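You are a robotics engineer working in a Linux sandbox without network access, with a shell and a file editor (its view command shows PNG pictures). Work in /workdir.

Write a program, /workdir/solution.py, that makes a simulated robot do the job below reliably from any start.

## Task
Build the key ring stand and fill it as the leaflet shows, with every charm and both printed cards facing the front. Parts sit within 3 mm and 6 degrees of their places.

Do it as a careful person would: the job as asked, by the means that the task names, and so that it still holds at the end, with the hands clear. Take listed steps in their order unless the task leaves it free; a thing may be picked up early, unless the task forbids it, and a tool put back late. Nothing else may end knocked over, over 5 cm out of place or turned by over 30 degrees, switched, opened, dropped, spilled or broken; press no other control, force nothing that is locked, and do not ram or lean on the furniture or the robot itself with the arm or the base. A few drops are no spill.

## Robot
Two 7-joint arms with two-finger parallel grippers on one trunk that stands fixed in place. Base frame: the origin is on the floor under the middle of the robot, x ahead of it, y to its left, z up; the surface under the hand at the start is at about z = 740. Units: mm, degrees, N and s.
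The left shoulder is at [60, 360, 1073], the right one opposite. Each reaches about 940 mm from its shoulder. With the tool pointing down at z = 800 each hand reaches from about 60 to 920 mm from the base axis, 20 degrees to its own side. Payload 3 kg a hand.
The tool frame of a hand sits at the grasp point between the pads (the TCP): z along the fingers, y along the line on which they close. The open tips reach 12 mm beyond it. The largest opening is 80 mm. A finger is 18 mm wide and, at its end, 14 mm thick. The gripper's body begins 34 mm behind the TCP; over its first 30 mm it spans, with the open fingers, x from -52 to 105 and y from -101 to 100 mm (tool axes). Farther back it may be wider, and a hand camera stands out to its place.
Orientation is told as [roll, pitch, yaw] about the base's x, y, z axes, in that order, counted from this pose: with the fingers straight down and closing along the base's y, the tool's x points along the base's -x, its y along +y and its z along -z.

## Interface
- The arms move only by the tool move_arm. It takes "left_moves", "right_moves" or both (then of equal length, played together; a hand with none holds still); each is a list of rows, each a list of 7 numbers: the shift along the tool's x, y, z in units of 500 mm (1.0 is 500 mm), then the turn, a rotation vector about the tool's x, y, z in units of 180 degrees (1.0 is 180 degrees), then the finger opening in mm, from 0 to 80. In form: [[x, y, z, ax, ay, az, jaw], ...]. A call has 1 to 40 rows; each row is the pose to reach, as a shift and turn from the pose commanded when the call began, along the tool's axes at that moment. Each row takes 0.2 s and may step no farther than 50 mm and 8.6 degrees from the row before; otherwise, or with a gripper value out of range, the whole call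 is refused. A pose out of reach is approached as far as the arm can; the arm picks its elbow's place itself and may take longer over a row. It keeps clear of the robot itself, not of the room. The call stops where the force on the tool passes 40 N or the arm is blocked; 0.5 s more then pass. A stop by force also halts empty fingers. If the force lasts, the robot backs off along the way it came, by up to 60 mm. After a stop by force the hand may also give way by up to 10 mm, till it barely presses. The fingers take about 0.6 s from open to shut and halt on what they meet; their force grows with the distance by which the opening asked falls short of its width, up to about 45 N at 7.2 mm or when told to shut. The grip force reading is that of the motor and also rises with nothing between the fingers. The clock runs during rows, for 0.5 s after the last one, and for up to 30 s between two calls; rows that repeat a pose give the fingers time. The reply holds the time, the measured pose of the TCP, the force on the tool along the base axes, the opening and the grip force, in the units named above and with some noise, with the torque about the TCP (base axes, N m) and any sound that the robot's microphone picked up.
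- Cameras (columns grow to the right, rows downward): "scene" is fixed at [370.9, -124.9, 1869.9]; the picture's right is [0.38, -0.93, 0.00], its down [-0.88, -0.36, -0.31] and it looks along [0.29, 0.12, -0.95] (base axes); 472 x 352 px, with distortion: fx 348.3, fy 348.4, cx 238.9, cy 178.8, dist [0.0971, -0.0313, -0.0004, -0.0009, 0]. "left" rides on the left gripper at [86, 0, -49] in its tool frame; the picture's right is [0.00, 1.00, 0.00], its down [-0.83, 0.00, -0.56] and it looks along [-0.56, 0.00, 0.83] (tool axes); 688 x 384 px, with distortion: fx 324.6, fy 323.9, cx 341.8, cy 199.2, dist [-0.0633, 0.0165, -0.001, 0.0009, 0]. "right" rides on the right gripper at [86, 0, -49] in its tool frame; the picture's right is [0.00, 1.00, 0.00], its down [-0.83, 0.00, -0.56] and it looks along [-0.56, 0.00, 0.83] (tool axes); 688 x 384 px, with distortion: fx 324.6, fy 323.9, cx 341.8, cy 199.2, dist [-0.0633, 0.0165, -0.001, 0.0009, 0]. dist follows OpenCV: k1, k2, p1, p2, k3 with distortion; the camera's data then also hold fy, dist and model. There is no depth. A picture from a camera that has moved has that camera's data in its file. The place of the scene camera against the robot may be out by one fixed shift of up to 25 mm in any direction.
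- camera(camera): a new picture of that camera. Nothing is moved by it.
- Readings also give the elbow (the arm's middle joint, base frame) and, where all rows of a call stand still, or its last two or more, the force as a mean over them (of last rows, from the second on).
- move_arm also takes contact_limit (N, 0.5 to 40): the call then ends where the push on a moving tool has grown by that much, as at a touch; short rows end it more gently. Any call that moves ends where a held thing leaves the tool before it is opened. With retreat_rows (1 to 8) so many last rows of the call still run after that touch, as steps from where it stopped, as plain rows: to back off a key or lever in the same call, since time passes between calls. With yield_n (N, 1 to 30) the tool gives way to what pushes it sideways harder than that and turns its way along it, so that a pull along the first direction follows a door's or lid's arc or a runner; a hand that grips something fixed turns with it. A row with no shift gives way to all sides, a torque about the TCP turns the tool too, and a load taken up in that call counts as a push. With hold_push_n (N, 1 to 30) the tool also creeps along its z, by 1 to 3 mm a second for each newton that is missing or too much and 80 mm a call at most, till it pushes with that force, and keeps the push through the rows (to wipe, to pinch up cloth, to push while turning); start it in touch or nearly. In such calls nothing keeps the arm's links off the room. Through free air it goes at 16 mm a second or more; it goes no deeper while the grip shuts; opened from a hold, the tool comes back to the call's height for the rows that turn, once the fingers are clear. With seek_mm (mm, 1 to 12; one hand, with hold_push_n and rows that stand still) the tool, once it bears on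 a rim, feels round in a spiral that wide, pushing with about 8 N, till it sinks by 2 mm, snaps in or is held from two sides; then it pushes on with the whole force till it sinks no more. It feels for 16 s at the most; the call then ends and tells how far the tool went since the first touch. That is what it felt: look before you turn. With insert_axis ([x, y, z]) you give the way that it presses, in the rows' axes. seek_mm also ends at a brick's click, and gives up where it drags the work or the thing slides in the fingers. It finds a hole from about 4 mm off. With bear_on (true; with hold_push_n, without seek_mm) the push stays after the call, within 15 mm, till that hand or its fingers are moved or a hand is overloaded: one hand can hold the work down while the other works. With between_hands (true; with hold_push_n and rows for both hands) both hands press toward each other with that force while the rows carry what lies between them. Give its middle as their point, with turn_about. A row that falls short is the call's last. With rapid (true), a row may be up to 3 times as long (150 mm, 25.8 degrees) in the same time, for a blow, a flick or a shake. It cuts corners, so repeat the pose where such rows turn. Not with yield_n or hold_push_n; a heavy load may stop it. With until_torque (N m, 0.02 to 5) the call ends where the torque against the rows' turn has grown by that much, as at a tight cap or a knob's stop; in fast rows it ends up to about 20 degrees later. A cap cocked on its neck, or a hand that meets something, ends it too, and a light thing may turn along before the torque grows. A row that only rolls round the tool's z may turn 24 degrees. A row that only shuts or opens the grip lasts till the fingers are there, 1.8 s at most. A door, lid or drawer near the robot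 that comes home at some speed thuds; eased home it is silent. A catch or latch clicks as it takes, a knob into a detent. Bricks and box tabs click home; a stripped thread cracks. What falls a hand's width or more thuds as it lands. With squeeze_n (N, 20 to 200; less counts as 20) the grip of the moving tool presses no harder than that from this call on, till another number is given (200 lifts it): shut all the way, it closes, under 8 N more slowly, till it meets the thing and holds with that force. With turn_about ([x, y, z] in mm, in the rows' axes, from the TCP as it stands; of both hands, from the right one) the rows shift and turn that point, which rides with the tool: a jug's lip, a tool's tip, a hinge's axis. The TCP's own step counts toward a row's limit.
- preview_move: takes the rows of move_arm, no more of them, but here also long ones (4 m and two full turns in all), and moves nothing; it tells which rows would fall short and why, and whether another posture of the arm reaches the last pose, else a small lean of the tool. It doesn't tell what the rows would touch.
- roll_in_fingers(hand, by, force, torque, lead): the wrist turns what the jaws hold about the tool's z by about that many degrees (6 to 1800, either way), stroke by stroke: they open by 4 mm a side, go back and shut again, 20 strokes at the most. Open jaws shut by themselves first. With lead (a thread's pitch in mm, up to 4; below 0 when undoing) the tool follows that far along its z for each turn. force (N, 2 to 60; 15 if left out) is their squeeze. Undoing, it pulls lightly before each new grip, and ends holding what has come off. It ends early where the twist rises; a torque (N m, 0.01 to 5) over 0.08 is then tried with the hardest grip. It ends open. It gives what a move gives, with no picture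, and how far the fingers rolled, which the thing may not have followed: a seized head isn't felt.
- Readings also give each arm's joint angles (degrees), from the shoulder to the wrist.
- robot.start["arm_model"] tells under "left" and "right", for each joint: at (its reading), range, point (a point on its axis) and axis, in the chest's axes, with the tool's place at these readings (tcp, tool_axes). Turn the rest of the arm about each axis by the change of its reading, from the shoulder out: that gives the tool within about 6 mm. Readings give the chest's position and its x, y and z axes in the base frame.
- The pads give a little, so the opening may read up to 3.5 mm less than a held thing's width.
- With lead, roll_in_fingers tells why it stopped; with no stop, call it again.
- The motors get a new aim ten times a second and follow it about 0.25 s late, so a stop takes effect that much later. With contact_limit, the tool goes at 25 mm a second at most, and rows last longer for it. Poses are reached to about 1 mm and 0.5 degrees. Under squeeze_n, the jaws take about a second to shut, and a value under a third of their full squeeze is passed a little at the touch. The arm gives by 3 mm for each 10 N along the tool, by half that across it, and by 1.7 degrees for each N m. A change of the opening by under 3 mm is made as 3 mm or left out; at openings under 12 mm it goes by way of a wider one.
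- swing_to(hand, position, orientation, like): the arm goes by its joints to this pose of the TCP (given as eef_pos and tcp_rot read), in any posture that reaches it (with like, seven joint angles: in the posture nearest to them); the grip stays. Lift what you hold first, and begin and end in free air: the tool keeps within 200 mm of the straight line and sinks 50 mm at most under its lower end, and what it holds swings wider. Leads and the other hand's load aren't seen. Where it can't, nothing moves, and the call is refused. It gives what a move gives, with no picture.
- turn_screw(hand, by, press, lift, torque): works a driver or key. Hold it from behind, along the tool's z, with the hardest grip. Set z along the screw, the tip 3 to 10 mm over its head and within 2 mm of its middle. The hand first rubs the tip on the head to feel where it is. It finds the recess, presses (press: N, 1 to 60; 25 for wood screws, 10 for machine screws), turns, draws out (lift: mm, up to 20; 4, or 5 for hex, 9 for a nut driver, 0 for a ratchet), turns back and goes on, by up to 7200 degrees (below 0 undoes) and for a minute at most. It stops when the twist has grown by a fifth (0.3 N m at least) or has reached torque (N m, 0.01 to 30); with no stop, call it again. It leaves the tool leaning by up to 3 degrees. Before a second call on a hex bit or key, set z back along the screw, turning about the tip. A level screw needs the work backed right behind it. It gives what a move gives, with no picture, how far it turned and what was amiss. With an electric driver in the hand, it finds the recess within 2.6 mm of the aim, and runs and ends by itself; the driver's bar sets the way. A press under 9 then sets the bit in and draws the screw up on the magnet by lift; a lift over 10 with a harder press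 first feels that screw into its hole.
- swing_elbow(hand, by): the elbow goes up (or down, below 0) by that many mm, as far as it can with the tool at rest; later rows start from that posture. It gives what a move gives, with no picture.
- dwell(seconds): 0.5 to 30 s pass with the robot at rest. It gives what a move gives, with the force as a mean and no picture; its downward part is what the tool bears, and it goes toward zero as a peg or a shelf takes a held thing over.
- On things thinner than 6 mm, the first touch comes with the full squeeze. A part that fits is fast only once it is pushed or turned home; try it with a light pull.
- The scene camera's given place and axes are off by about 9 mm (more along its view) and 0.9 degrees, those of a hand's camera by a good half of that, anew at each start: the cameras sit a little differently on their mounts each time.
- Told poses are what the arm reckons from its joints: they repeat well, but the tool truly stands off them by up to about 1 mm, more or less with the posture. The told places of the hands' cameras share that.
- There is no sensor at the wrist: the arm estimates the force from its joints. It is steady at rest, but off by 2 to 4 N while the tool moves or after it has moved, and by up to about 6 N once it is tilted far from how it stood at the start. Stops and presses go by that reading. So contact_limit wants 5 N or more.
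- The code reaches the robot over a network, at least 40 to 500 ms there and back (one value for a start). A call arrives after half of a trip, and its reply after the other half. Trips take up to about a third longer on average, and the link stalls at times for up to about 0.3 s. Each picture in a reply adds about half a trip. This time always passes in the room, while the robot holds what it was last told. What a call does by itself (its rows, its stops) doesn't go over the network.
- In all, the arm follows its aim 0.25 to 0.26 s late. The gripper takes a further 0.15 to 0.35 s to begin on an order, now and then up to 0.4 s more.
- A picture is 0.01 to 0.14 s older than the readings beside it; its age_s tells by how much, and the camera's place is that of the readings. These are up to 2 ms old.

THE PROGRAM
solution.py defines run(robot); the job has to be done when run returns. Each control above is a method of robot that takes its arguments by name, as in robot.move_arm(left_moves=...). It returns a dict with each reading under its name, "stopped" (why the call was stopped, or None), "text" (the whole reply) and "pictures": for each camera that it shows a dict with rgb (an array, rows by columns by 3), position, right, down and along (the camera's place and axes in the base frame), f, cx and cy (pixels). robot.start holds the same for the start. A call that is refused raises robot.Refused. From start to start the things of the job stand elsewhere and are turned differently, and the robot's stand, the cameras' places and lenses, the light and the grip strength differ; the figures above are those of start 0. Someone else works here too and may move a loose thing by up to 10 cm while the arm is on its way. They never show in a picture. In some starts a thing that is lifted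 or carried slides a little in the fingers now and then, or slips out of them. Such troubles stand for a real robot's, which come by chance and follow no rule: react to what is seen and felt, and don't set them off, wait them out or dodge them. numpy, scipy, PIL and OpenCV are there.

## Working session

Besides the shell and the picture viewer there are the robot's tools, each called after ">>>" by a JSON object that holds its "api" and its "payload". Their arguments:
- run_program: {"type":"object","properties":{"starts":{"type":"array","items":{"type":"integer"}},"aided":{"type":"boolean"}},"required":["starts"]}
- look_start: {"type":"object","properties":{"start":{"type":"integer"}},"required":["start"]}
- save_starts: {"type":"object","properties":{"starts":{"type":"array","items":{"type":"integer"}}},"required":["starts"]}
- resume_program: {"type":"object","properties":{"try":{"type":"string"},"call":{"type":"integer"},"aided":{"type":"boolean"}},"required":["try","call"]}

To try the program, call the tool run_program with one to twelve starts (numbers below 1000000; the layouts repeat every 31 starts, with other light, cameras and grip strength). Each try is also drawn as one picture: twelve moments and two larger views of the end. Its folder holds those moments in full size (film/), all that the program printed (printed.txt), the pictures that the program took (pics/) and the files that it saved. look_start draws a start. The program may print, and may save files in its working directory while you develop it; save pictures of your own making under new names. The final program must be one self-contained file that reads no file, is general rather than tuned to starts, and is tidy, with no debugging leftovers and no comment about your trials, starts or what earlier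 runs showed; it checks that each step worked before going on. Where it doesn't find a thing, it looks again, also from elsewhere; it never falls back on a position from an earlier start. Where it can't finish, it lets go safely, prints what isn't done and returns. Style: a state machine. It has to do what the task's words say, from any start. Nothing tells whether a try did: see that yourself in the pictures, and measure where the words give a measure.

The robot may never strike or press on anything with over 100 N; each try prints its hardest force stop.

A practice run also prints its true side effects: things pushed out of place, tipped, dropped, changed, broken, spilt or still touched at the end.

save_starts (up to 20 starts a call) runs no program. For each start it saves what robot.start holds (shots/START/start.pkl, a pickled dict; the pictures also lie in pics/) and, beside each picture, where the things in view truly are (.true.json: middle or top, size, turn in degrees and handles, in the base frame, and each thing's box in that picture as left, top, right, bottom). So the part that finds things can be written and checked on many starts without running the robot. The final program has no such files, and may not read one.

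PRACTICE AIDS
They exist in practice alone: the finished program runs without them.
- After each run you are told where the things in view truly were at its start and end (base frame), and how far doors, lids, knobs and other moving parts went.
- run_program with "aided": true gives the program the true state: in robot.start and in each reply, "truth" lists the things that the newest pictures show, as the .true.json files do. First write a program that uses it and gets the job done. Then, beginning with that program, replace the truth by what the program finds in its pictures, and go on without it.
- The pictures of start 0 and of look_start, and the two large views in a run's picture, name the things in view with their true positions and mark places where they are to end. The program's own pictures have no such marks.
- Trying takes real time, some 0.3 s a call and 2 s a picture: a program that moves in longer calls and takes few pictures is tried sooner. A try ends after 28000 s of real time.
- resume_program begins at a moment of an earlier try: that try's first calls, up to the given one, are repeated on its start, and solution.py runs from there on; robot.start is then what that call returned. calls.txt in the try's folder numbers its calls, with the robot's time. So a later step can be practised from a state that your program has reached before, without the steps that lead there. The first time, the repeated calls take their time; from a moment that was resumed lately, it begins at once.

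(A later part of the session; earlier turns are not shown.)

```bash
cd /workdir; ls; cat runs/010_start9/printed.txt | head -150; cat head.py; cat lib.py; cat dev1.py
```

```text
calL.npy
calR.npy
dev1.py
head.py
lib.py
mk.py
pics
runs
shots
solution.py
start0
v
[ 700. -130.  900.] [0. 0. 0.] err [-0.3  0.4  0.3] [0. 0. 0.] F [1.1 0.4 1.1] gap 19.8 dt 1.4 21.8
[ 700. -130.  900.] [0. 0. 0.] err [ 0.   0.3 -0.1] [ 0.1 -0.1 -0.1] F [ 1.8 -0.2  0.9] gap 19.8 dt 0.7 21.8
[ 700.5 -130.   900. ] [0. 0. 0.] err [-0.5  0.3  0. ] [ 0.1 -0.1 -0.1] F [ 1.8 -0.2  0.9] gap 19.8 dt 0.8 21.8
[ 701. -130.  900.] [0. 0. 0.] err [0.  0.2 0. ] [ 0.1 -0.1  0. ] F [1.9 0.1 1.5] gap 19.8 dt 0.8 21.7
[ 700. -130.  900.] [0. 0. 0.] err [-0.1  0.5 -0.4] [ 0.1 -0.1  0. ] F [2.  0.4 1.7] gap 19.8 dt 0.7 21.8
[ 700.  -129.5  900. ] [0. 0. 0.] err [ 0.  -0.1 -0.4] [ 0.1 -0.1  0. ] F [2.1 0.3 1.7] gap 19.8 dt 0.8 21.8
[ 700. -129.  900.] [0. 0. 0.] err [ 0.   0.2 -0.2] [ 0.1 -0.1  0. ] F [ 2.  -1.1  1.2] gap 19.8 dt 0.8 21.8
[ 700. -130.  900.] [0. 0. 0.] err [-0.1  0.2 -0.3] [ 0.1 -0.1 -0.1] F [ 0.8 -0.3  0.8] gap 19.8 dt 0.7 21.7
[ 700. -130.  885.] [0. 0. 0.] err [ 0.   0.2 -0.3] [ 0.1 -0.1  0. ] F [0.6 2.8 1.4] gap 19.8 dt 2.2 21.8
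[ 700. -130.  900.] [0. 0. 0.] err [-0.1 -0.1 -0.7] [ 0.1 -0.1  0. ] F [ 2.8  3.2 -1.4] gap 19.8 dt 0.8 21.7
STOP stopped in row 7 (right hand): the force on the tool changed by as much as was asked; the commanded pose now lies on the row's line, as far along as the tool got []
[ 700.  -130.   889.4] [ 0.1 -0.1  0. ] err [0. 0. 0.] [0. 0. 0.] F [ 1.3  1.1 -1.5] gap 19.8 dt 2.0 21.8
[ 795. -229.  900.] [ 0.1 -0.1  0. ] err [-0.2  0.1  0.5] [0.1 0.1 0. ] F [ 1.2  0.9 -0.7] gap 19.8 dt 1.4 11.1
[ 795. -229.  809.] [ 0.1 -0.1  0. ] err [0.4 0.1 0.1] [0. 0. 0.] F [1.2 1.9 1.5] gap 19.8 dt 1.3 11.3
[ 795. -229.  809.] [ 0.1 -0.1  0. ] err [ 0.3 -0.3  0.1] [-0.1  0.   0. ] F [1.2 0.6 2. ] gap 8.6 dt 1.2 11.3
[ 795. -229.  830.] [ 0.1 -0.1  0. ] err [0.1 0.3 0. ] [0. 0. 0.] F [ 1.9  0.5 -2.2] gap 8.6 dt 1.3 11.3
rim
[ 795. -226.  824.] [ 0.1 -0.1  0. ] err [-0.4 -0.2 -0.1] [-0.1  0.   0. ] F [ 3.5 -1.4  1. ] gap 8.6 dt 0.8 11.5
STOP stopped in row 7 (right hand): the force on the tool changed by as much as was asked; the commanded pose now lies on the row's line, as far along as the tool got []
[ 794.5 -226.6  821. ] [ 0.1 -0.1  0. ] err [0. 0. 0.] [0. 0. 0.] F [1.8 0.3 1.9] gap 8.6 dt 1.9 11.5
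time: 19.6
left_eef_pos: [573.0, 294.1, 1043.2]
left_tcp_rot: [0.0, 0.0, 0.0]
left_wrist_force: [0.2, 1.1, -0.3]
left_moment: [0.11, 0.01, 0.01]
left_finger_gap: 80.1
left_grasp_force: 0.1
left_joint angles: [5.6, -3.4, 1.7, 126.9, 0.1, 56.5, 7.2]
left_elbow: [123.0, 351.0, 1393.0]
right_eef_pos: [794.5, -226.6, 821.0]
right_tcp_rot: [0.1, -0.1, 0.0]
right_wrist_force: [1.8, 0.3, 1.9]
right_moment: [-0.1, 0.17, -0.03]
right_finger_gap: 8.6
right_grasp_force: 32.5
right_joint angles: [8.5, 53.5, 2.5, 73.9, -2.4, 52.6, 11.5]
right_elbow: [359.1, -311.9, 1195.0]
right joints allow a turn about the tool's z of: [120.0, -240.0]
chest position: [-0.0, -0.1, 1073.1]
chest axes: [[1.0, 0.0, 0.0], [0.0, 1.0, 0.0], [0.0, 0.0, 1.0]]
stopped in row 7 (right hand): the force on the tool changed by as much as was asked; the commanded pose now lies on the row's line, as far along as the tool got
[ 794.5 -226.6  821. ] [ 0.1 -0.1  0. ] err [0. 0. 0.] [0. 0. 0.] F [1.7 0.1 1.9] gap 8.6 dt 0.7 11.5
[ 795. -226.  824.] [ 0.1 -0.1  0. ] err [ 0.3  1.  -0.2] [-0.1  0.1  0. ] F [ 1.6  0.6 -0.6] gap 8.6 dt 0.8 11.6
[ 795. -226.  818.] [ 0.1 -0.1  0. ] err [0.5 0.7 3.1] [0. 0. 0.] F [-0.1 -0.3  6.4] gap 8.6 dt 1.8 11.6
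[ 795. -226.  816.] [ 0.1 -0.1  0. ] err [0.8 0.8 5. ] [-0.1  0.   0. ] F [-1.4 -0.6  9.6] gap 8.6 dt 0.9 11.6
[ 795. -226.  824.] [ 0.1 -0.1  0. ] err [0.1 0.9 0.3] [0. 0. 0.] F [1.8 1.2 0.4] gap 8.6 dt 0.8 11.6
chamfer
[ 795. -228.  824.] [ 0.1 -0.1  0. ] err [ 0.1  0.5 -0.2] [ 0.   0.  -0.1] F [2.2 2.1 0.4] gap 8.6 dt 0.8 11.4
[ 795. -228.  818.] [ 0.1 -0.1  0. ] err [ 0.8 -0.2  1.7] [-0.2  0.   0. ] F [ 0.6 -0.7  3.9] gap 8.6 dt 1.7 11.4
[ 795. -228.  809.] [ 0.1 -0.1  0. ] err [ 0.1 -0.2  0.3] [-0.2  0.  -0.1] F [ 2.3 -0.6  2.9] gap 8.8 dt 1.6 11.5
[ 795. -228.  806.] [ 0.1 -0.1  0. ] err [ 0.7 -0.1  2.7] [-0.2  0.1 -0.1] F [-0.7 -2.1  8.7] gap 8.6 dt 1.0 11.5
[ 795. -228.  809.] [ 0.1 -0.1  0. ] err [ 0.8  0.3 -0.2] [-0.2  0.1 -0.1] F [ 1.8 -1.2  3.5] gap 8.6 dt 0.7 11.5
[ 795. -228.  809.] [ 0.1 -0.1  0. ] err [ 0.8  0.4 -0.3] [-0.2  0.1 -0.1] F [2.1 0.9 3.6] gap 19.6 dt 1.2 11.5
[ 795. -229.  900.] [ 0.1 -0.1  0. ] err [0.5 0.4 0. ] [-0.2  0.  -0.1] F [ 1.6  1.6 -0.4] gap 19.6 dt 1.2 11.3
[ 650. -140.  950.] [  0.   0. -90.] err [ 0.4  0.4 -0.3] [-0.2  0.1 -0.1] F [ 3.7 -0.2  0. ] gap 19.6 dt 3.0 106.9
[ 680. -135.  860.] [  0.   0. -90.] err [0.2 1.2 0.4] [-0.1 -0.3  0.1] F [0.5 0.4 2.8] gap 19.6 dt 1.2 105.2
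[ 680. -140.  900.] [  0. -70. -90.] err [0.  0.6 0.4] [ 0.1  0.2 -0.1] F [ 0.7  0.9 -0.3] gap 19.6 dt 2.4 117.8
[680. -80. 880.] [  0. -70. -90.] err [0.4 1.2 0.2] [ 0.3  0.1 -0.1] F [-1.   2.8  2.9] gap 19.6 dt 1.0 117.4
STOP None ['right hand out of reach, approached as far as the arm can: row 1 (row 1: the arm is stretched; short by 23.0 mm and 0.0 degrees)']
[684.4 -79.6 881.8] [ -0.1 -69.9 -89.8] err [0. 0. 0.] [0. 0. 0.] F [-0.4  0.7  2.8] gap 19.6 dt 0.8 116.1
time: 41.2
left_eef_pos: [573.0, 294.1, 1043.2]
left_tcp_rot: [0.0, 0.0, 0.0]
left_wrist_force: [-1.1, 0.0, 0.5]
left_moment: [0.24, -0.09, 0.18]
left_finger_gap: 80.1
left_grasp_force: 0.1
left_joint angles: [5.5, -3.4, 1.7, 126.9, 0.1, 56.5, 7.2]
left_elbow: [123.0, 351.0, 1393.0]
right_eef_pos: [684.4, -79.6, 881.8]
right_tcp_rot: [-0.1, -69.9, -89.8]
right_wrist_force: [-0.4, 0.7, 2.8]
right_moment: [-0.12, -0.2, -0.44]
right_finger_gap: 19.6
right_grasp_force: 0.1
right_joint angles: [51.5, 86.6, -48.3, 27.5, -10.3, 112.0, 116.1]
right_elbow: [306.9, -148.9, 1037.1]
right hand out of reach, approached as far as the arm can: row 1 (row 1: the arm is stretched; short by 23.0 mm and 0.0 degrees)
right joints allow a turn about the tool's z of: [0.0, -330.0]
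chest position: [0.1, -0.2, 1073.1]
chest axes: [[1.0, 0.0, -0.0001], [0.0, 1.0, 0.0001], [0.0001, -0.0001, 1.0]]
[ 600. -400. 1050.] [0. 0. 0.] err [-1.   0.2  1.9] [ 0.   0.  -0.1] F [2.  2.4 0.2] gap 19.6 dt 4.0 -4.0
[587. 186. 850.] [  0.   0. -90.] err [-0.4  0.3 -0.8] [-0.2  0.1 -0.1] F [-0.4  1.2 -0.4] gap 11.9 dt 48.1 -66.6
[587. 186. 824.] [  0.   0. -90.] err [-0.1 -0.3  0.6] [-0.1  0.1  0.1] F [-0.7  0.3  0.1] gap 11.9 dt 0.8 -65.6
[587. 186. 824.] [  0.   0. -90.] err [ 0.3 -0.1  0.4] [0.1 0.1 0. ] F [ 1.6 -0.2 -0.5] gap 1.1 dt 1.2 -65.5
time: 50.1
left_eef_pos: [587.3, 185.9, 824.4]
left_tcp_rot: [0.1, 0.1, -90.0]
left_wrist_force: [1.6, -0.2, -0.5]
left_mean force: [0.54, 0.16, -0.51]
left_moment: [0.14, -0.34, 0.02]
left_finger_gap: 1.1
left_grasp_force: 33.4
left_joint angles: [7.7, 25.1, 10.0, 125.9, -8.8, 29.6, -65.5]
left_elbow: [264.1, 318.0, 1324.9]
right_eef_pos: [599.3, -399.2, 1051.2]
right_tcp_rot: [-0.1, 0.0, -0.1]
right_wrist_force: [1.6, 0.5, 1.0]
right_mean force: [1.61, 0.45, 0.97]
right_moment: [-0.17, -0.01, -0.01]
right_finger_gap: 19.6
right_grasp_force: 0.1
right_joint angles: [63.4, 0.0, -67.5, 121.6, -0.1, 58.5, -4.0]
right_elbow: [141.8, -366.0, 1388.9]
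left joints allow a turn about the tool's z of: [180.0, -230.0]
chest position: [-0.0, -0.1, 1073.1]
chest axes: [[1.0, 0.0, 0.0], [0.0, 1.0, 0.0], [0.0, 0.0, 1.0]]
[587. 186. 850.] [  0.   0. -90.] err [ 0.   0.1 -0.8] [-0.1  0.1  0.1] F [-0.2  0.4 -1.1] gap 1.1 dt 0.7 -66.4
[590. 186. 838.] [  0.   0. -90.] err [-0.1  0.4  0.3] [-0.1  0.1  0.1] F [-1.   0.   0.5] gap 1.1 dt 0.9 -66.2
STOP stopped in row 3 (left hand): the force on the tool changed by as much as was asked; the commanded pose now lies on the row's line, as far along as the tool got []
[590.2 186.7 835.4] [ -0.1   0.1 -89.9] err [0. 0. 0.] [0. 0. 0.] F [-1.4  0.7  0.8] gap 1.1 dt 1.2 -66.1
[590.2 186.7 835.4] [ -0.1   0.1 -89.9] err [ 0.  -0.1  0. ] [0. 0. 0.] F [-1.4  0.7  0.4] gap 10.1 dt 1.5 -66.1
[590. 186. 900.] [ -0.1   0.1 -89.9] err [-0.3  0.1 -0.1] [ 0.  -0.1  0. ] F [-1.   0.8 -1.2] gap 10.1 dt 0.9 -67.9
[ 680. -127.  900.] [ -0.1   0.1 -89.9] err [-0.5 -1.1  0.2] [-0.1  0.1  0. ] F [-0.9  0.2 -1.1] gap 10.1 dt 2.4 -47.3
[680. 100. 960.] [0. 0. 0.] err [-0.8 -0.8 -0.2] [-0.3 -0.3 -0.1] F [ 0.3 -0.4 -1.2] gap 10.1 dt 3.0 22.0
[680.  80. 900.] [  0. -70.  90.] err [-0.4 -0.5 -0.4] [-0.5  0.1  0.1] F [-1.7 -0.8 -0.9] gap 10.1 dt 3.7 118.3
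STOP None ['left hand out of reach, approached as far as the arm can: row 1 (row 1: the arm is stretched; short by 22.0 mm and 0.0 degrees)']
[678.7  70.  896.8] [ -0.8 -69.8  90.7] err [0. 0. 0.] [0. 0. 0.] F [-2.3 -2.9 -0.1] gap 10.1 dt 1.0 117.0
STOP None ['left hand out of reach, approached as far as the arm can: row 1 (row 1: the arm is stretched; short by 35.0 mm and 0.0 degrees)']
[678.7  69.9 896.3] [ -0.7 -69.8  90.6] err [0. 0. 0.] [0. 0. 0.] F [-1.4 -2.3 -0.1] gap 10.1 dt 0.9 116.5
time: 66.3
left_eef_pos: [678.7, 69.9, 896.3]
left_tcp_rot: [-0.7, -69.8, 90.6]
left_wrist_force: [-1.4, -2.3, -0.1]
left_moment: [0.21, -0.39, -0.11]
left_finger_gap: 10.1
left_grasp_force: 0.1
left_joint angles: [51.2, 85.2, -44.5, 26.3, -14.1, 113.9, 116.5]
left_elbow: [304.9, 147.0, 1040.9]
left hand out of reach, approached as far as the arm can: row 1 (row 1: the arm is stretched; short by 35.0 mm and 0.0 degrees)
right_eef_pos: [599.5, -399.5, 1051.1]
right_tcp_rot: [-0.1, 0.0, -0.1]
right_wrist_force: [2.1, 1.9, 0.0]
right_moment: [-0.23, 0.17, -0.07]
right_finger_gap: 19.6
right_grasp_force: 0.0
right_joint angles: [63.2, 0.1, -67.4, 121.5, 0.1, 58.5, -4.1]
right_elbow: [143.0, -365.0, 1388.9]
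left joints allow a turn about the tool's z of: [330.0, 0.0]
chest position: [-0.0, -0.1, 1073.1]
chest axes: [[1.0, 0.0, 0.0], [0.0, 1.0, 0.0], [0.0, 0.0, 1.0]]
import numpy as np, cv2, time, pickle
from scipy.spatial.transform import Rotation as Rot
R0=np.diag([-1.,1.,-1.])
def rpy(r,p,y): return Rot.from_euler('xyz',[r,p,y],degrees=True).as_matrix()@R0
class Arm:
    def __init__(s,robot,side):
        s.r=robot;s.side=side;s.e=np.array([0,0,60. if side=='right' else -60.]);s.take(robot.start);s.p=s.mp.copy();s.e=s.me.copy();s.jaw=robot.start[side+'_finger_gap']
        s.jaw=min(80,max(0,s.jaw))
    def take(s,rep):
        s.rep=rep;s.mp=np.array(rep[s.side+'_eef_pos']);e=np.array(rep[s.side+'_tcp_rot'])
        mid=60 if s.side=='right' else -60
        e[2]=(e[2]-mid+180)%360-180+mid; s.me=e; s.F=np.array(rep[s.side+'_wrist_force']); s.gap=rep[s.side+'_finger_gap']
    def go(s,p=None,e=None,jaw=None,step=45,hold=0,**kw):
        p=s.p if p is None else np.array(p,float);e=s.e if e is None else np.array(e,float);jaw=s.jaw if jaw is None else jaw
        n=int(max(1,np.ceil(np.linalg.norm(p-s.p)/step),np.ceil(np.linalg.norm(e-s.e)/8)))
        Rs=rpy(*s.e);rows=[]
        for k in range(1,n+1):
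            rv=Rot.from_matrix(Rs.T@rpy(*(s.e+(e-s.e)*k/n))).as_rotvec(degrees=True)
            rows.append([*(Rs.T@(p-s.p)*k/n/500),*(rv/180),jaw])
        rows+= [rows[-1]]*hold
        rep=s.r.move_arm(**{s.side+'_moves':[[float(v) for v in r] for r in rows]},**kw)
        s.take(rep);s.jaw=jaw
        if rep['stopped'] or 'out of reach' in rep['text']: print('STOP',rep['stopped'],[l for l in rep['text'].split('\n') if 'reach' in l]);s.p=s.mp.copy();s.e=s.me.copy()
        else: s.p=p.copy();s.e=e.copy()
        return rep
    def vp(s,target,dist,e):
        return np.array(target,float)-rpy(*e)@(np.array([86,0,-49.])+np.array([-.5625,0,.8268])*dist)
    def pic(s): return s.r.camera(camera=s.side)
import numpy as np, cv2, json, pickle
def loadpic(path):
    d=json.load(open(path.replace('.png','.json')))
    d={k:(np.array(v) if isinstance(v,list) else v) for k,v in d.items()}
    d['rgb']=cv2.imread(path)[:,:,::-1].copy()
    return d
def Rm(p):
    R=np.array([p['right'],p['down'],p['along']],float)
    u,_,vt=np.linalg.svd(R); return u@vt
def proj(p,X):
    X=np.asarray(X,float); c=(X-p['position'])@Rm(p).T
    x=c[...,0]/c[...,2]; y=c[...,1]/c[...,2]
    k1,k2,p1,p2,k3=p['dist']; r=x*x+y*y; g=1+k1*r+k2*r*r+k3*r**3
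    xd=x*g+2*p1*x*y+p2*(r+2*x*x); yd=y*g+p1*(r+2*y*y)+2*p2*x*y
    return np.stack([p['f']*xd+p['cx'],p['fy']*yd+p['cy']],-1)
def ray(p,uv):
    uv=np.asarray(uv,float); K=np.array([[p['f'],0,p['cx']],[0,p['fy'],p['cy']],[0,0,1]])
    n=cv2.undistortPointsIter(uv.reshape(-1,1,2),K,np.array(p['dist'],float),None,None,(3,30,1e-9)).reshape(-1,2)
    d=np.c_[n,np.ones(len(n))]@Rm(p)
    return (d/np.linalg.norm(d,axis=1,keepdims=True)).reshape(uv.shape[:-1]+(3,))
def onz(p,uv,z):
    d=ray(p,uv); t=(z-p['position'][2])/d[...,2]
    return p['position']+d*t[...,None]
def onplane(p,uv,o,n):
    d=ray(p,uv); t=((np.array(o)-p['position'])@np.array(n))/(d@np.array(n))
    return p['position']+d*t[...,None]
def tri(obs):
    A=np.zeros((3,3));b=np.zeros(3)
    for p,uv in obs:
        d=ray(p,uv);M=np.eye(3)-np.outer(d,d);A+=M;b+=M@p['position']
    return np.linalg.solve(A,b)
def ortho(p,o,ex,ey,w,h,s=1.0):
    g=np.array(o,float)+np.arange(int(w*s))[None,:,None]/s*np.array(ex,float)+np.arange(int(h*s))[:,None,None]/s*np.array(ey,float)
    uv=proj(p,g).astype(np.float32)
    return cv2.remap(p['rgb'],uv[...,0],uv[...,1],cv2.INTER_CUBIC)
def save(n,im): cv2.imwrite(n,np.ascontiguousarray(im[:,:,::-1]) if im.ndim==3 else im)
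from lib import *
from scipy.spatial.transform import Rotation as Rot
from scipy.optimize import least_squares
from scipy.ndimage import map_coordinates
def pics_of(path):
    log=pickle.load(open(path,'rb'))
    return [list(r['pictures'].values())[0] for r in log],log
def corr(p,d):
    """d: 3 shift (camera axes), 3 rot deg (camera axes), optional f scale,cx,cy,k1"""
    R=Rm(p);q=dict(p)
    q['position']=p['position']+R.T@d[:3]
    R2=Rot.from_rotvec(d[3:6],degrees=True).as_matrix().T@R
    q['right'],q['down'],q['along']=R2
    if len(d)>6:
        q['f']=p['f']*(1+d[6]/100);q['fy']=p['fy']*(1+d[6]/100);q['cx']=p['cx']+d[7];q['cy']=p['cy']+d[8];q['dist']=p['dist']+np.array([d[9]/100,0,0,0,0])
    return q
def samples(segs,step=4,m=1.5):
    I=[];T=[]
    for i,(a,b) in enumerate(segs):
        L=np.linalg.norm(np.subtract(b,a));n=max(2,int(L/step))
        for t in np.linspace(min(.3,m/L),1-min(.3,m/L),n): I.append(i);T.append(t)
    return np.array(I),np.array(T)
def pts(segs,I,T):
    S=np.array(segs,float);return S[I,0]*(1-T[:,None])+S[I,1]*T[:,None],S[I,1]-S[I,0]
def search(p,X,D,rng):
    uv=proj(p,X);t=proj(p,X+D*1e-3)-uv;t/=np.linalg.norm(t,axis=1,keepdims=True);n=np.c_[-t[:,1],t[:,0]]
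    s=np.arange(-rng-1,rng+1.01,.25);img=p['rgb'].astype(np.float32)
    prof=0
    for o in (-1,0,1):
        g=(uv[:,None]+s[None,:,None]*n[:,None]+o*t[:,None]).astype(np.float32)
        prof=prof+cv2.remap(img,g[...,0],g[...,1],cv2.INTER_CUBIC)/3
    from scipy.ndimage import gaussian_filter1d
    gr=np.linalg.norm(gaussian_filter1d(prof,2.0,axis=1,order=1,mode='nearest'),axis=2)*4
    w=gr*np.exp(-.5*(s/(rng*.8))**2);k=np.argmax(w[:,2:-2],1)+2;r=np.arange(len(k))
    for _ in range(6):
        k=np.clip(k+np.where(gr[r,k+1]>gr[r,k],1,np.where(gr[r,k-1]>gr[r,k],-1,0)),1,len(s)-2)
    a,b,c=gr[r,k-1],gr[r,k],gr[r,k+1];off=s[k]+.25*np.clip(.5*(a-c)/(a-2*b+c-1e-9),-1,1)
    H,W=img.shape[:2]
    ok=(uv[:,0]>4)&(uv[:,0]<W-5)&(uv[:,1]>4)&(uv[:,1]<H-5)&(b>6)&(np.abs(off)<rng)
    fing=(uv[:,1]>285)&((np.abs(uv[:,0]-350)>115))
    return uv+off[:,None]*n,n,ok&~fing,b
def rect(cx,cy,w,h,z):
    c=[(cx-w/2,cy-h/2,z),(cx+w/2,cy-h/2,z),(cx+w/2,cy+h/2,z),(cx-w/2,cy+h/2,z)]
    return [(c[i],c[(i+1)%4]) for i in range(4)]
def place(segs,x,y,z,yaw):
    R=Rot.from_euler('z',yaw,degrees=True).as_matrix()
    return np.array(segs,float)@R.T+[x,y,z]
def fit(model,x0,rngs=(8,4,2,2),prior=None,step=4):
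    """model(x)-> list of (pic,segs)"""
    x=np.array(x0,float)
    for rng in rngs:
        M=model(x);O=[]
        for p,segs in M:
            I,T=samples(segs,step);X,D=pts(segs,I,T);q,n,ok,b=search(p,X,D,rng);O.append((I[ok],T[ok],q[ok],n[ok]))
        def res(x):
            r=[((proj(p,pts(segs,I,T)[0])-q)*n).sum(1) for (p,segs),(I,T,q,n) in zip(model(x),O)]
            if prior is not None: r.append((x-x0)/prior*.3)
            return np.concatenate(r)
        o=least_squares(res,x,loss='cauchy',f_scale=max(.3,rng/8));x=o.x
    r=res(x);print('n',len(r),'mad',np.median(np.abs(r)).round(3),'inl',(np.abs(r)<.5).mean().round(2))
    return x
def draw(p,segs,s=2,col=(255,0,0)):
    im=cv2.resize(p['rgb'],None,fx=s,fy=s,interpolation=cv2.INTER_CUBIC)
    for a,b in segs:
        uv=(proj(p,np.linspace(a,b,12))+.5)*s-.5
        cv2.polylines(im,[np.round(uv*16).astype(np.int32)],False,col,1,cv2.LINE_AA,4)
    return im
def grid(im,o,s,step=10):
    im=im.copy();H,W=im.shape[:2]
    for k in range(-100,200):
        for ax in (0,1):
            v=(k*step-o[ax])*s
            if 0<=v<(W,H)[ax]:
                v=int(round(v))
                if ax==0: im[:,v]=im[:,v]*.7+np.array([0,70,70]);cv2.putText(im,str(k*step),(v+1,10),0,.35,(255,255,0))
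                else: im[v]=im[v]*.7+np.array([0,70,70]);cv2.putText(im,str(k*step),(0,v-1),0,.35,(255,255,0))
    return im
```

```bash
cd /workdir; cat solution.py | tail -120; ls runs/010_start9 runs/010_start9/film; cat runs/010_start9/calls.txt | head -100
```

```text
import numpy as np, cv2, time, pickle
from scipy.spatial.transform import Rotation as Rot
R0=np.diag([-1.,1.,-1.])
def rpy(r,p,y): return Rot.from_euler('xyz',[r,p,y],degrees=True).as_matrix()@R0
class Arm:
    def __init__(s,robot,side):
        s.r=robot;s.side=side;s.e=np.array([0,0,60. if side=='right' else -60.]);s.take(robot.start);s.p=s.mp.copy();s.e=s.me.copy();s.jaw=robot.start[side+'_finger_gap']
        s.jaw=min(80,max(0,s.jaw))
    def take(s,rep):
        s.rep=rep;s.mp=np.array(rep[s.side+'_eef_pos']);e=np.array(rep[s.side+'_tcp_rot'])
        mid=60 if s.side=='right' else -60
        e[2]=(e[2]-mid+180)%360-180+mid; s.me=e; s.F=np.array(rep[s.side+'_wrist_force']); s.gap=rep[s.side+'_finger_gap']
    def go(s,p=None,e=None,jaw=None,step=45,hold=0,**kw):
        p=s.p if p is None else np.array(p,float);e=s.e if e is None else np.array(e,float);jaw=s.jaw if jaw is None else jaw
        n=int(max(1,np.ceil(np.linalg.norm(p-s.p)/step),np.ceil(np.linalg.norm(e-s.e)/8)))
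        Rs=rpy(*s.e);rows=[]
        for k in range(1,n+1):
            rv=Rot.from_matrix(Rs.T@rpy(*(s.e+(e-s.e)*k/n))).as_rotvec(degrees=True)
            rows.append([*(Rs.T@(p-s.p)*k/n/500),*(rv/180),jaw])
        rows+= [rows[-1]]*hold
        rep=s.r.move_arm(**{s.side+'_moves':[[float(v) for v in r] for r in rows]},**kw)
        s.take(rep);s.jaw=jaw
        if rep['stopped'] or 'out of reach' in rep['text']: print('STOP',rep['stopped'],[l for l in rep['text'].split('\n') if 'reach' in l]);s.p=s.mp.copy();s.e=s.me.copy()
        else: s.p=p.copy();s.e=e.copy()
        return rep
    def vp(s,target,dist,e):
        return np.array(target,float)-rpy(*e)@(np.array([86,0,-49.])+np.array([-.5625,0,.8268])*dist)
    def pic(s): return s.r.camera(camera=s.side)
def run(robot):
    np.set_printoptions(precision=2,suppress=True)
    L=Arm(robot,'left');R=Arm(robot,'right')
    def g(A,*a,**k):
        t=A.rep['time'];r=A.go(*a,**k);print(A.p,A.e,'err',A.mp-A.p,A.me-A.e,'F',A.F,'gap',A.gap,'dt %.1f'%(r['time']-t),r[A.side+'_joint angles'][6]);return r
    g(R,[700,-130,900],[0,0,0],jaw=20);g(R);g(R,[700.5,-130,900]);g(R,[701,-130,900]);g(R,[700,-130,900]);g(R,[700,-129.5,900]);g(R,[700,-129,900]);g(R,[700,-130,900])
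    g(R,[700,-130,885],step=2);g(R,[700,-130,900]);g(R,[700,-130,885],step=2,contact_limit=5)
    g(R,[795,-229,900]);g(R,[795,-229,809]);g(R,jaw=0);g(R,[795,-229,830],step=10)
    print('rim');g(R,[795,-226,824]);g(R,[795,-226,817],step=1,contact_limit=5);print(R.rep['text']);g(R);g(R,[795,-226,824])
    g(R,[795,-226,818],step=1);g(R,[795,-226,816],step=1);g(R,[795,-226,824]);
    print('chamfer');g(R,[795,-228,824]);g(R,[795,-228,818],step=1);g(R,[795,-228,809],step=2);g(R,[795,-228,806],step=2);g(R,[795,-228,809]);g(R,jaw=20);g(R,[795,-229,900])
    g(R,[650,-140,950],[0,0,-90]);g(R,[680,-135,860],[0,0,-90])
    g(R,[680,-140,900],[0,-70,-90]);g(R,[680,-80,880],[0,-70,-90]);g(R,[728,-80,905],[0,-70,-90]);print(R.rep['text']);g(R,[600,-400,1050],[0,0,0])
    g(L,[587,186,850],[0,0,-90],jaw=12);g(L,[587,186,824]);g(L,jaw=0);print(L.rep['text']);g(L,[587,186,850]);L.pic();g(L,[590,186,838]);g(L,[590,186,824],step=2,contact_limit=5);g(L,jaw=10);g(L,[590,186,900]);L.pic()
    g(L,[680,-127,900]);g(L,[680,100,960],[0,0,0]);g(L,[680,80,900],[0,-70,90]);g(L,[680,20,880]);g(L,[728,20,905]);print(L.rep['text'])
runs/010_start9:
calls.txt
film
film.png
pics
printed.txt
solution.py

runs/010_start9/film:
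00_0s.png
01_5s.png
02_12s.png
03_17s.png
04_23s.png
05_29s.png
06_41s.png
07_48s.png
08_54s.png
09_61s.png
10_66s.png
11_66s.png
1 1.4 s move_arm
2 2.1 s move_arm
3 2.9 s move_arm
4 3.7 s move_arm
5 4.4 s move_arm
6 5.2 s move_arm
7 6.0 s move_arm
8 6.7 s move_arm
9 8.9 s move_arm
10 9.7 s move_arm
11 11.7 s move_arm
12 13.1 s move_arm
13 14.4 s move_arm
14 15.6 s move_arm
15 16.9 s move_arm
16 17.7 s move_arm
17 19.6 s move_arm
18 20.3 s move_arm
19 21.1 s move_arm
20 22.9 s move_arm
21 23.8 s move_arm
22 24.6 s move_arm
23 25.4 s move_arm
24 27.1 s move_arm
25 28.7 s move_arm
26 29.7 s move_arm
27 30.4 s move_arm
28 31.6 s move_arm
29 32.8 s move_arm
30 35.8 s move_arm
31 37.0 s move_arm
32 39.4 s move_arm
33 40.4 s move_arm
34 41.2 s move_arm
35 45.2 s move_arm
36 48.1 s move_arm
37 48.9 s move_arm
38 50.1 s move_arm
39 50.8 s move_arm
40 50.9 s camera
41 51.7 s move_arm
42 52.9 s move_arm
43 54.4 s move_arm
44 55.3 s move_arm
45 55.4 s camera
46 57.7 s move_arm
47 60.7 s move_arm
48 64.4 s move_arm
49 65.4 s move_arm
50 66.3 s move_arm
```

```bash
cd /workdir; ls v start0/pics shots/0 shots/0/pics; cat shots/0/pics/*scene.true.json | head -c 2500; python -c "
import pickle
d=pickle.load(open('shots/0/start.pkl','rb'))
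print(d.keys());print(d['arm_model']);print(d['text'])"
```

```text
shots/0:
pics
start.pkl

shots/0/pics:
000_left.json
000_left.png
000_left.true.json
000_right.json
000_right.png
000_right.true.json
000_scene.json
000_scene.png
000_scene.true.json

start0/pics:
000_left.json
000_left.png
000_right.json
000_right.png
000_scene.json
000_scene.png

v:
a.png
b.png
s0.png
s1.png
s2.png
s3.png
s4.png
s5.png
s6.png
s7.png
sv0.png
sv1.png
sv2.png
sv3.png
{"time_s": 0.0, "things": [{"name": "key ring stand base", "centre": [711.0, -22.0, 759.0], "size": [250.0, 204.0, 20.0], "yaw": 81.0, "tilt": 0, "foot_top_z": [749.0, 769.0], "box": [197, 138, 294, 213]}, {"name": "stepped side", "centre": [795.0, -230.0, 802.0], "size": [9.0, 136.0, 91.0], "yaw": -90.0, "tilt": 0, "foot_top_z": [757.0, 848.0], "box": [306, 154, 327, 199]}, {"name": "stepped side", "centre": [795.0, -300.0, 802.0], "size": [9.0, 136.0, 91.0], "yaw": -90.0, "tilt": 0, "foot_top_z": [757.0, 848.0], "box": [327, 162, 348, 207]}, {"name": "slotted rail", "centre": [533.0, -331.0, 757.0], "size": [240.0, 26.0, 24.0], "yaw": 90.0, "tilt": 27, "foot_top_z": [740.0, 773.0], "box": [321, 264, 359, 290]}, {"name": "slotted rail", "centre": [629.0, -325.0, 761.0], "size": [240.0, 26.0, 24.0], "yaw": -90.0, "tilt": 0, "foot_top_z": [749.0, 773.0], "box": [320, 231, 366, 258]}, {"name": "slotted rail", "centre": [686.0, -325.0, 761.0], "size": [240.0, 26.0, 24.0], "yaw": -90.0, "tilt": 0, "foot_top_z": [749.0, 773.0], "box": [308, 207, 371, 240]}, {"name": "carded pig key ring", "centre": [659.0, 238.0, 791.0], "size": [46.0, 11.0, 66.0], "yaw": -90.0, "tilt": 3, "foot_top_z": [757.0, 824.0], "box": [159, 155, 175, 166]}, {"name": "carded pig key ring", "centre": [584.0, 302.0, 791.0], "size": [46.0, 11.0, 66.0], "yaw":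 -90.0, "tilt": 3, "foot_top_z": [757.0, 824.0], "box": [129, 168, 147, 179]}, {"name": "carded pig key ring", "centre": [734.0, 366.0, 791.0], "size": [46.0, 11.0, 66.0], "yaw": -90.0, "tilt": 3, "foot_top_z": [757.0, 824.0], "box": [133, 121, 150, 134]}, {"name": "carded bear key ring", "centre": [584.0, 174.0, 791.0], "size": [46.0, 11.0, 66.0], "yaw": -90.0, "tilt": 3, "foot_top_z": [757.0, 824.0], "box": [166, 184, 183, 193]}, {"name": "carded bear key ring", "centre": [734.0, 238.0, 791.0], "size": [46.0, 11.0, 66.0], "yaw": -90.0, "tilt": 3, "foot_top_z": [757.0, 824.0], "box": [169, 135, 184, 147]}, {"name": "carded bear key ring", "centre": [659.0, 366.0, 791.0], "size": [46.0, 11.0, 66.0], "yaw": -90.0, "tilt": 3, "foot_top_z": [757.0, 824.0], "box": [122, 141, 140, 152]}, {"name": "carded cat key ring", "centre": [584.0, 366.0, 791.0], "size": [46.0, 11.0, 66.0], "yaw": -90.0, "tilt": 3, "foot_top_z": [757.0, 824.0], "box": [110, 161, 129, 172]}, {"name": "carded cat key ring", "centre": [659.0, 174.0, 791.0], "size": [46.0, 11.0, 66.0], "yaw": -90.0, "tilt": 4, "foot_top_z": [757.0, 824.0], "box": [176, 163, 192, 173]}, {"nadict_keys(['stopped', 'text', 'time', 'left_eef_pos', 'left_tcp_rot', 'left_wrist_force', 'left_moment', 'left_finger_gap', 'left_grasp_force', 'left_joint angles', 'left_elbow', 'right_eef_pos', 'right_tcp_rot', 'right_wrist_force', 'right_moment', 'right_finger_gap', 'right_grasp_force', 'right_joint angles', 'right_elbow', 'chest position', 'chest axes', 'pictures', 'arm_model'])
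{'left': {'at': [4.76, -26.09, 6.29, 142.99, 3.05, 62.99, 9.06], 'range': [[-164.0, 164.0], [-99.0, 99.0], [-164.0, 164.0], [6.0, 174.0], [-164.0, 164.0], [-33.0, 179.0], [-209.0, 119.0]], 'point': [[60.0, 360.0, 0.0], [60.0, 360.0, 0.0], [-78.5, 371.5, 283.8], [-5.8, 356.4, 319.9], [368.3, 292.6, 218.9], [368.3, 292.6, 218.9], [455.3, 278.9, 111.9]], 'axis': [[0.0, 0.0, -1.0], [0.0829, 0.9966, 0.0], [0.4382, -0.0365, -0.8981], [0.1805, 0.9824, 0.0482], [-0.88, 0.1394, 0.4541], [0.1568, 0.9876, 0.0007], [-0.0001, -0.0007, 1.0]], 'slides': [False, False, False, False, False, False, False], 'tcp': [455.3, 279.0, 11.9], 'tool_axes': [[-1.0, -0.0007, -0.0001], [-0.0007, 1.0, 0.0007], [0.0001, 0.0007, -1.0]]}, 'right': {'at': [18.81, -11.64, 6.62, 129.22, 1.51, 62.36, 24.62], 'range': [[-164.0, 164.0], [-99.0, 99.0], [-164.0, 164.0], [6.0, 174.0], [-164.0, 164.0], [-33.0, 179.0], [-209.0, 119.0]], 'point': [[60.0, -360.0, 0.0], [60.0, -360.0, 0.0], [-0.4, -380.6, 309.5], [72.5, -345.7, 326.0], [415.7, -186.2, 220.9], [415.7, -186.2, 220.9], [495.7, -149.6, 113.9]], 'axis': [[0.0, 0.0, 1.0], [-0.3224, 0.9466, 0.0], [-0.191, -0.0651, 0.9794], [-0.4271, 0.9039, -0.0233], [0.8055, 0.3687, -0.464], [-0.4161, 0.9093, 0.0002], [-0.0001, 0.0001, -1.0]], 'slides': [False, False, False, False, False, False, False], 'tcp': [495.7, -149.6, 13.9], 'tool_axes': [[-1.0, 0.0005, 0.0001], [0.0005, 1.0, 0.0001], [-0.0001, 0.0001, -1.0]]}}
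time: 0.0
left_eef_pos: [455.5, 278.8, 1085.0]
left_tcp_rot: [0.0, 0.0, 0.0]
left_wrist_force: [0.0, 0.0, 0.0]
left_moment: [0.0, 0.0, 0.0]
left_finger_gap: 80.0
left_grasp_force: 0.1
left_joint angles: [4.8, -26.1, 6.3, 143.0, 3.1, 63.0, 9.1]
left_elbow: [-6.0, 356.0, 1392.8]
right_eef_pos: [495.8, -149.8, 1086.8]
right_tcp_rot: [0.0, 0.0, -0.1]
right_wrist_force: [0.0, 0.0, 0.0]
right_moment: [0.0, 0.0, 0.0]
right_finger_gap: 80.0
right_grasp_force: 0.0
right_joint angles: [18.8, -11.6, 6.6, 129.2, 1.5, 62.4, 24.6]
right_elbow: [72.1, -346.2, 1399.2]
chest position: [0.2, -0.0, 1073.1]
chest axes: [[1.0, -0.0004, 0.0], [0.0004, 1.0, 0.0], [0.0, 0.0, 1.0]]
```

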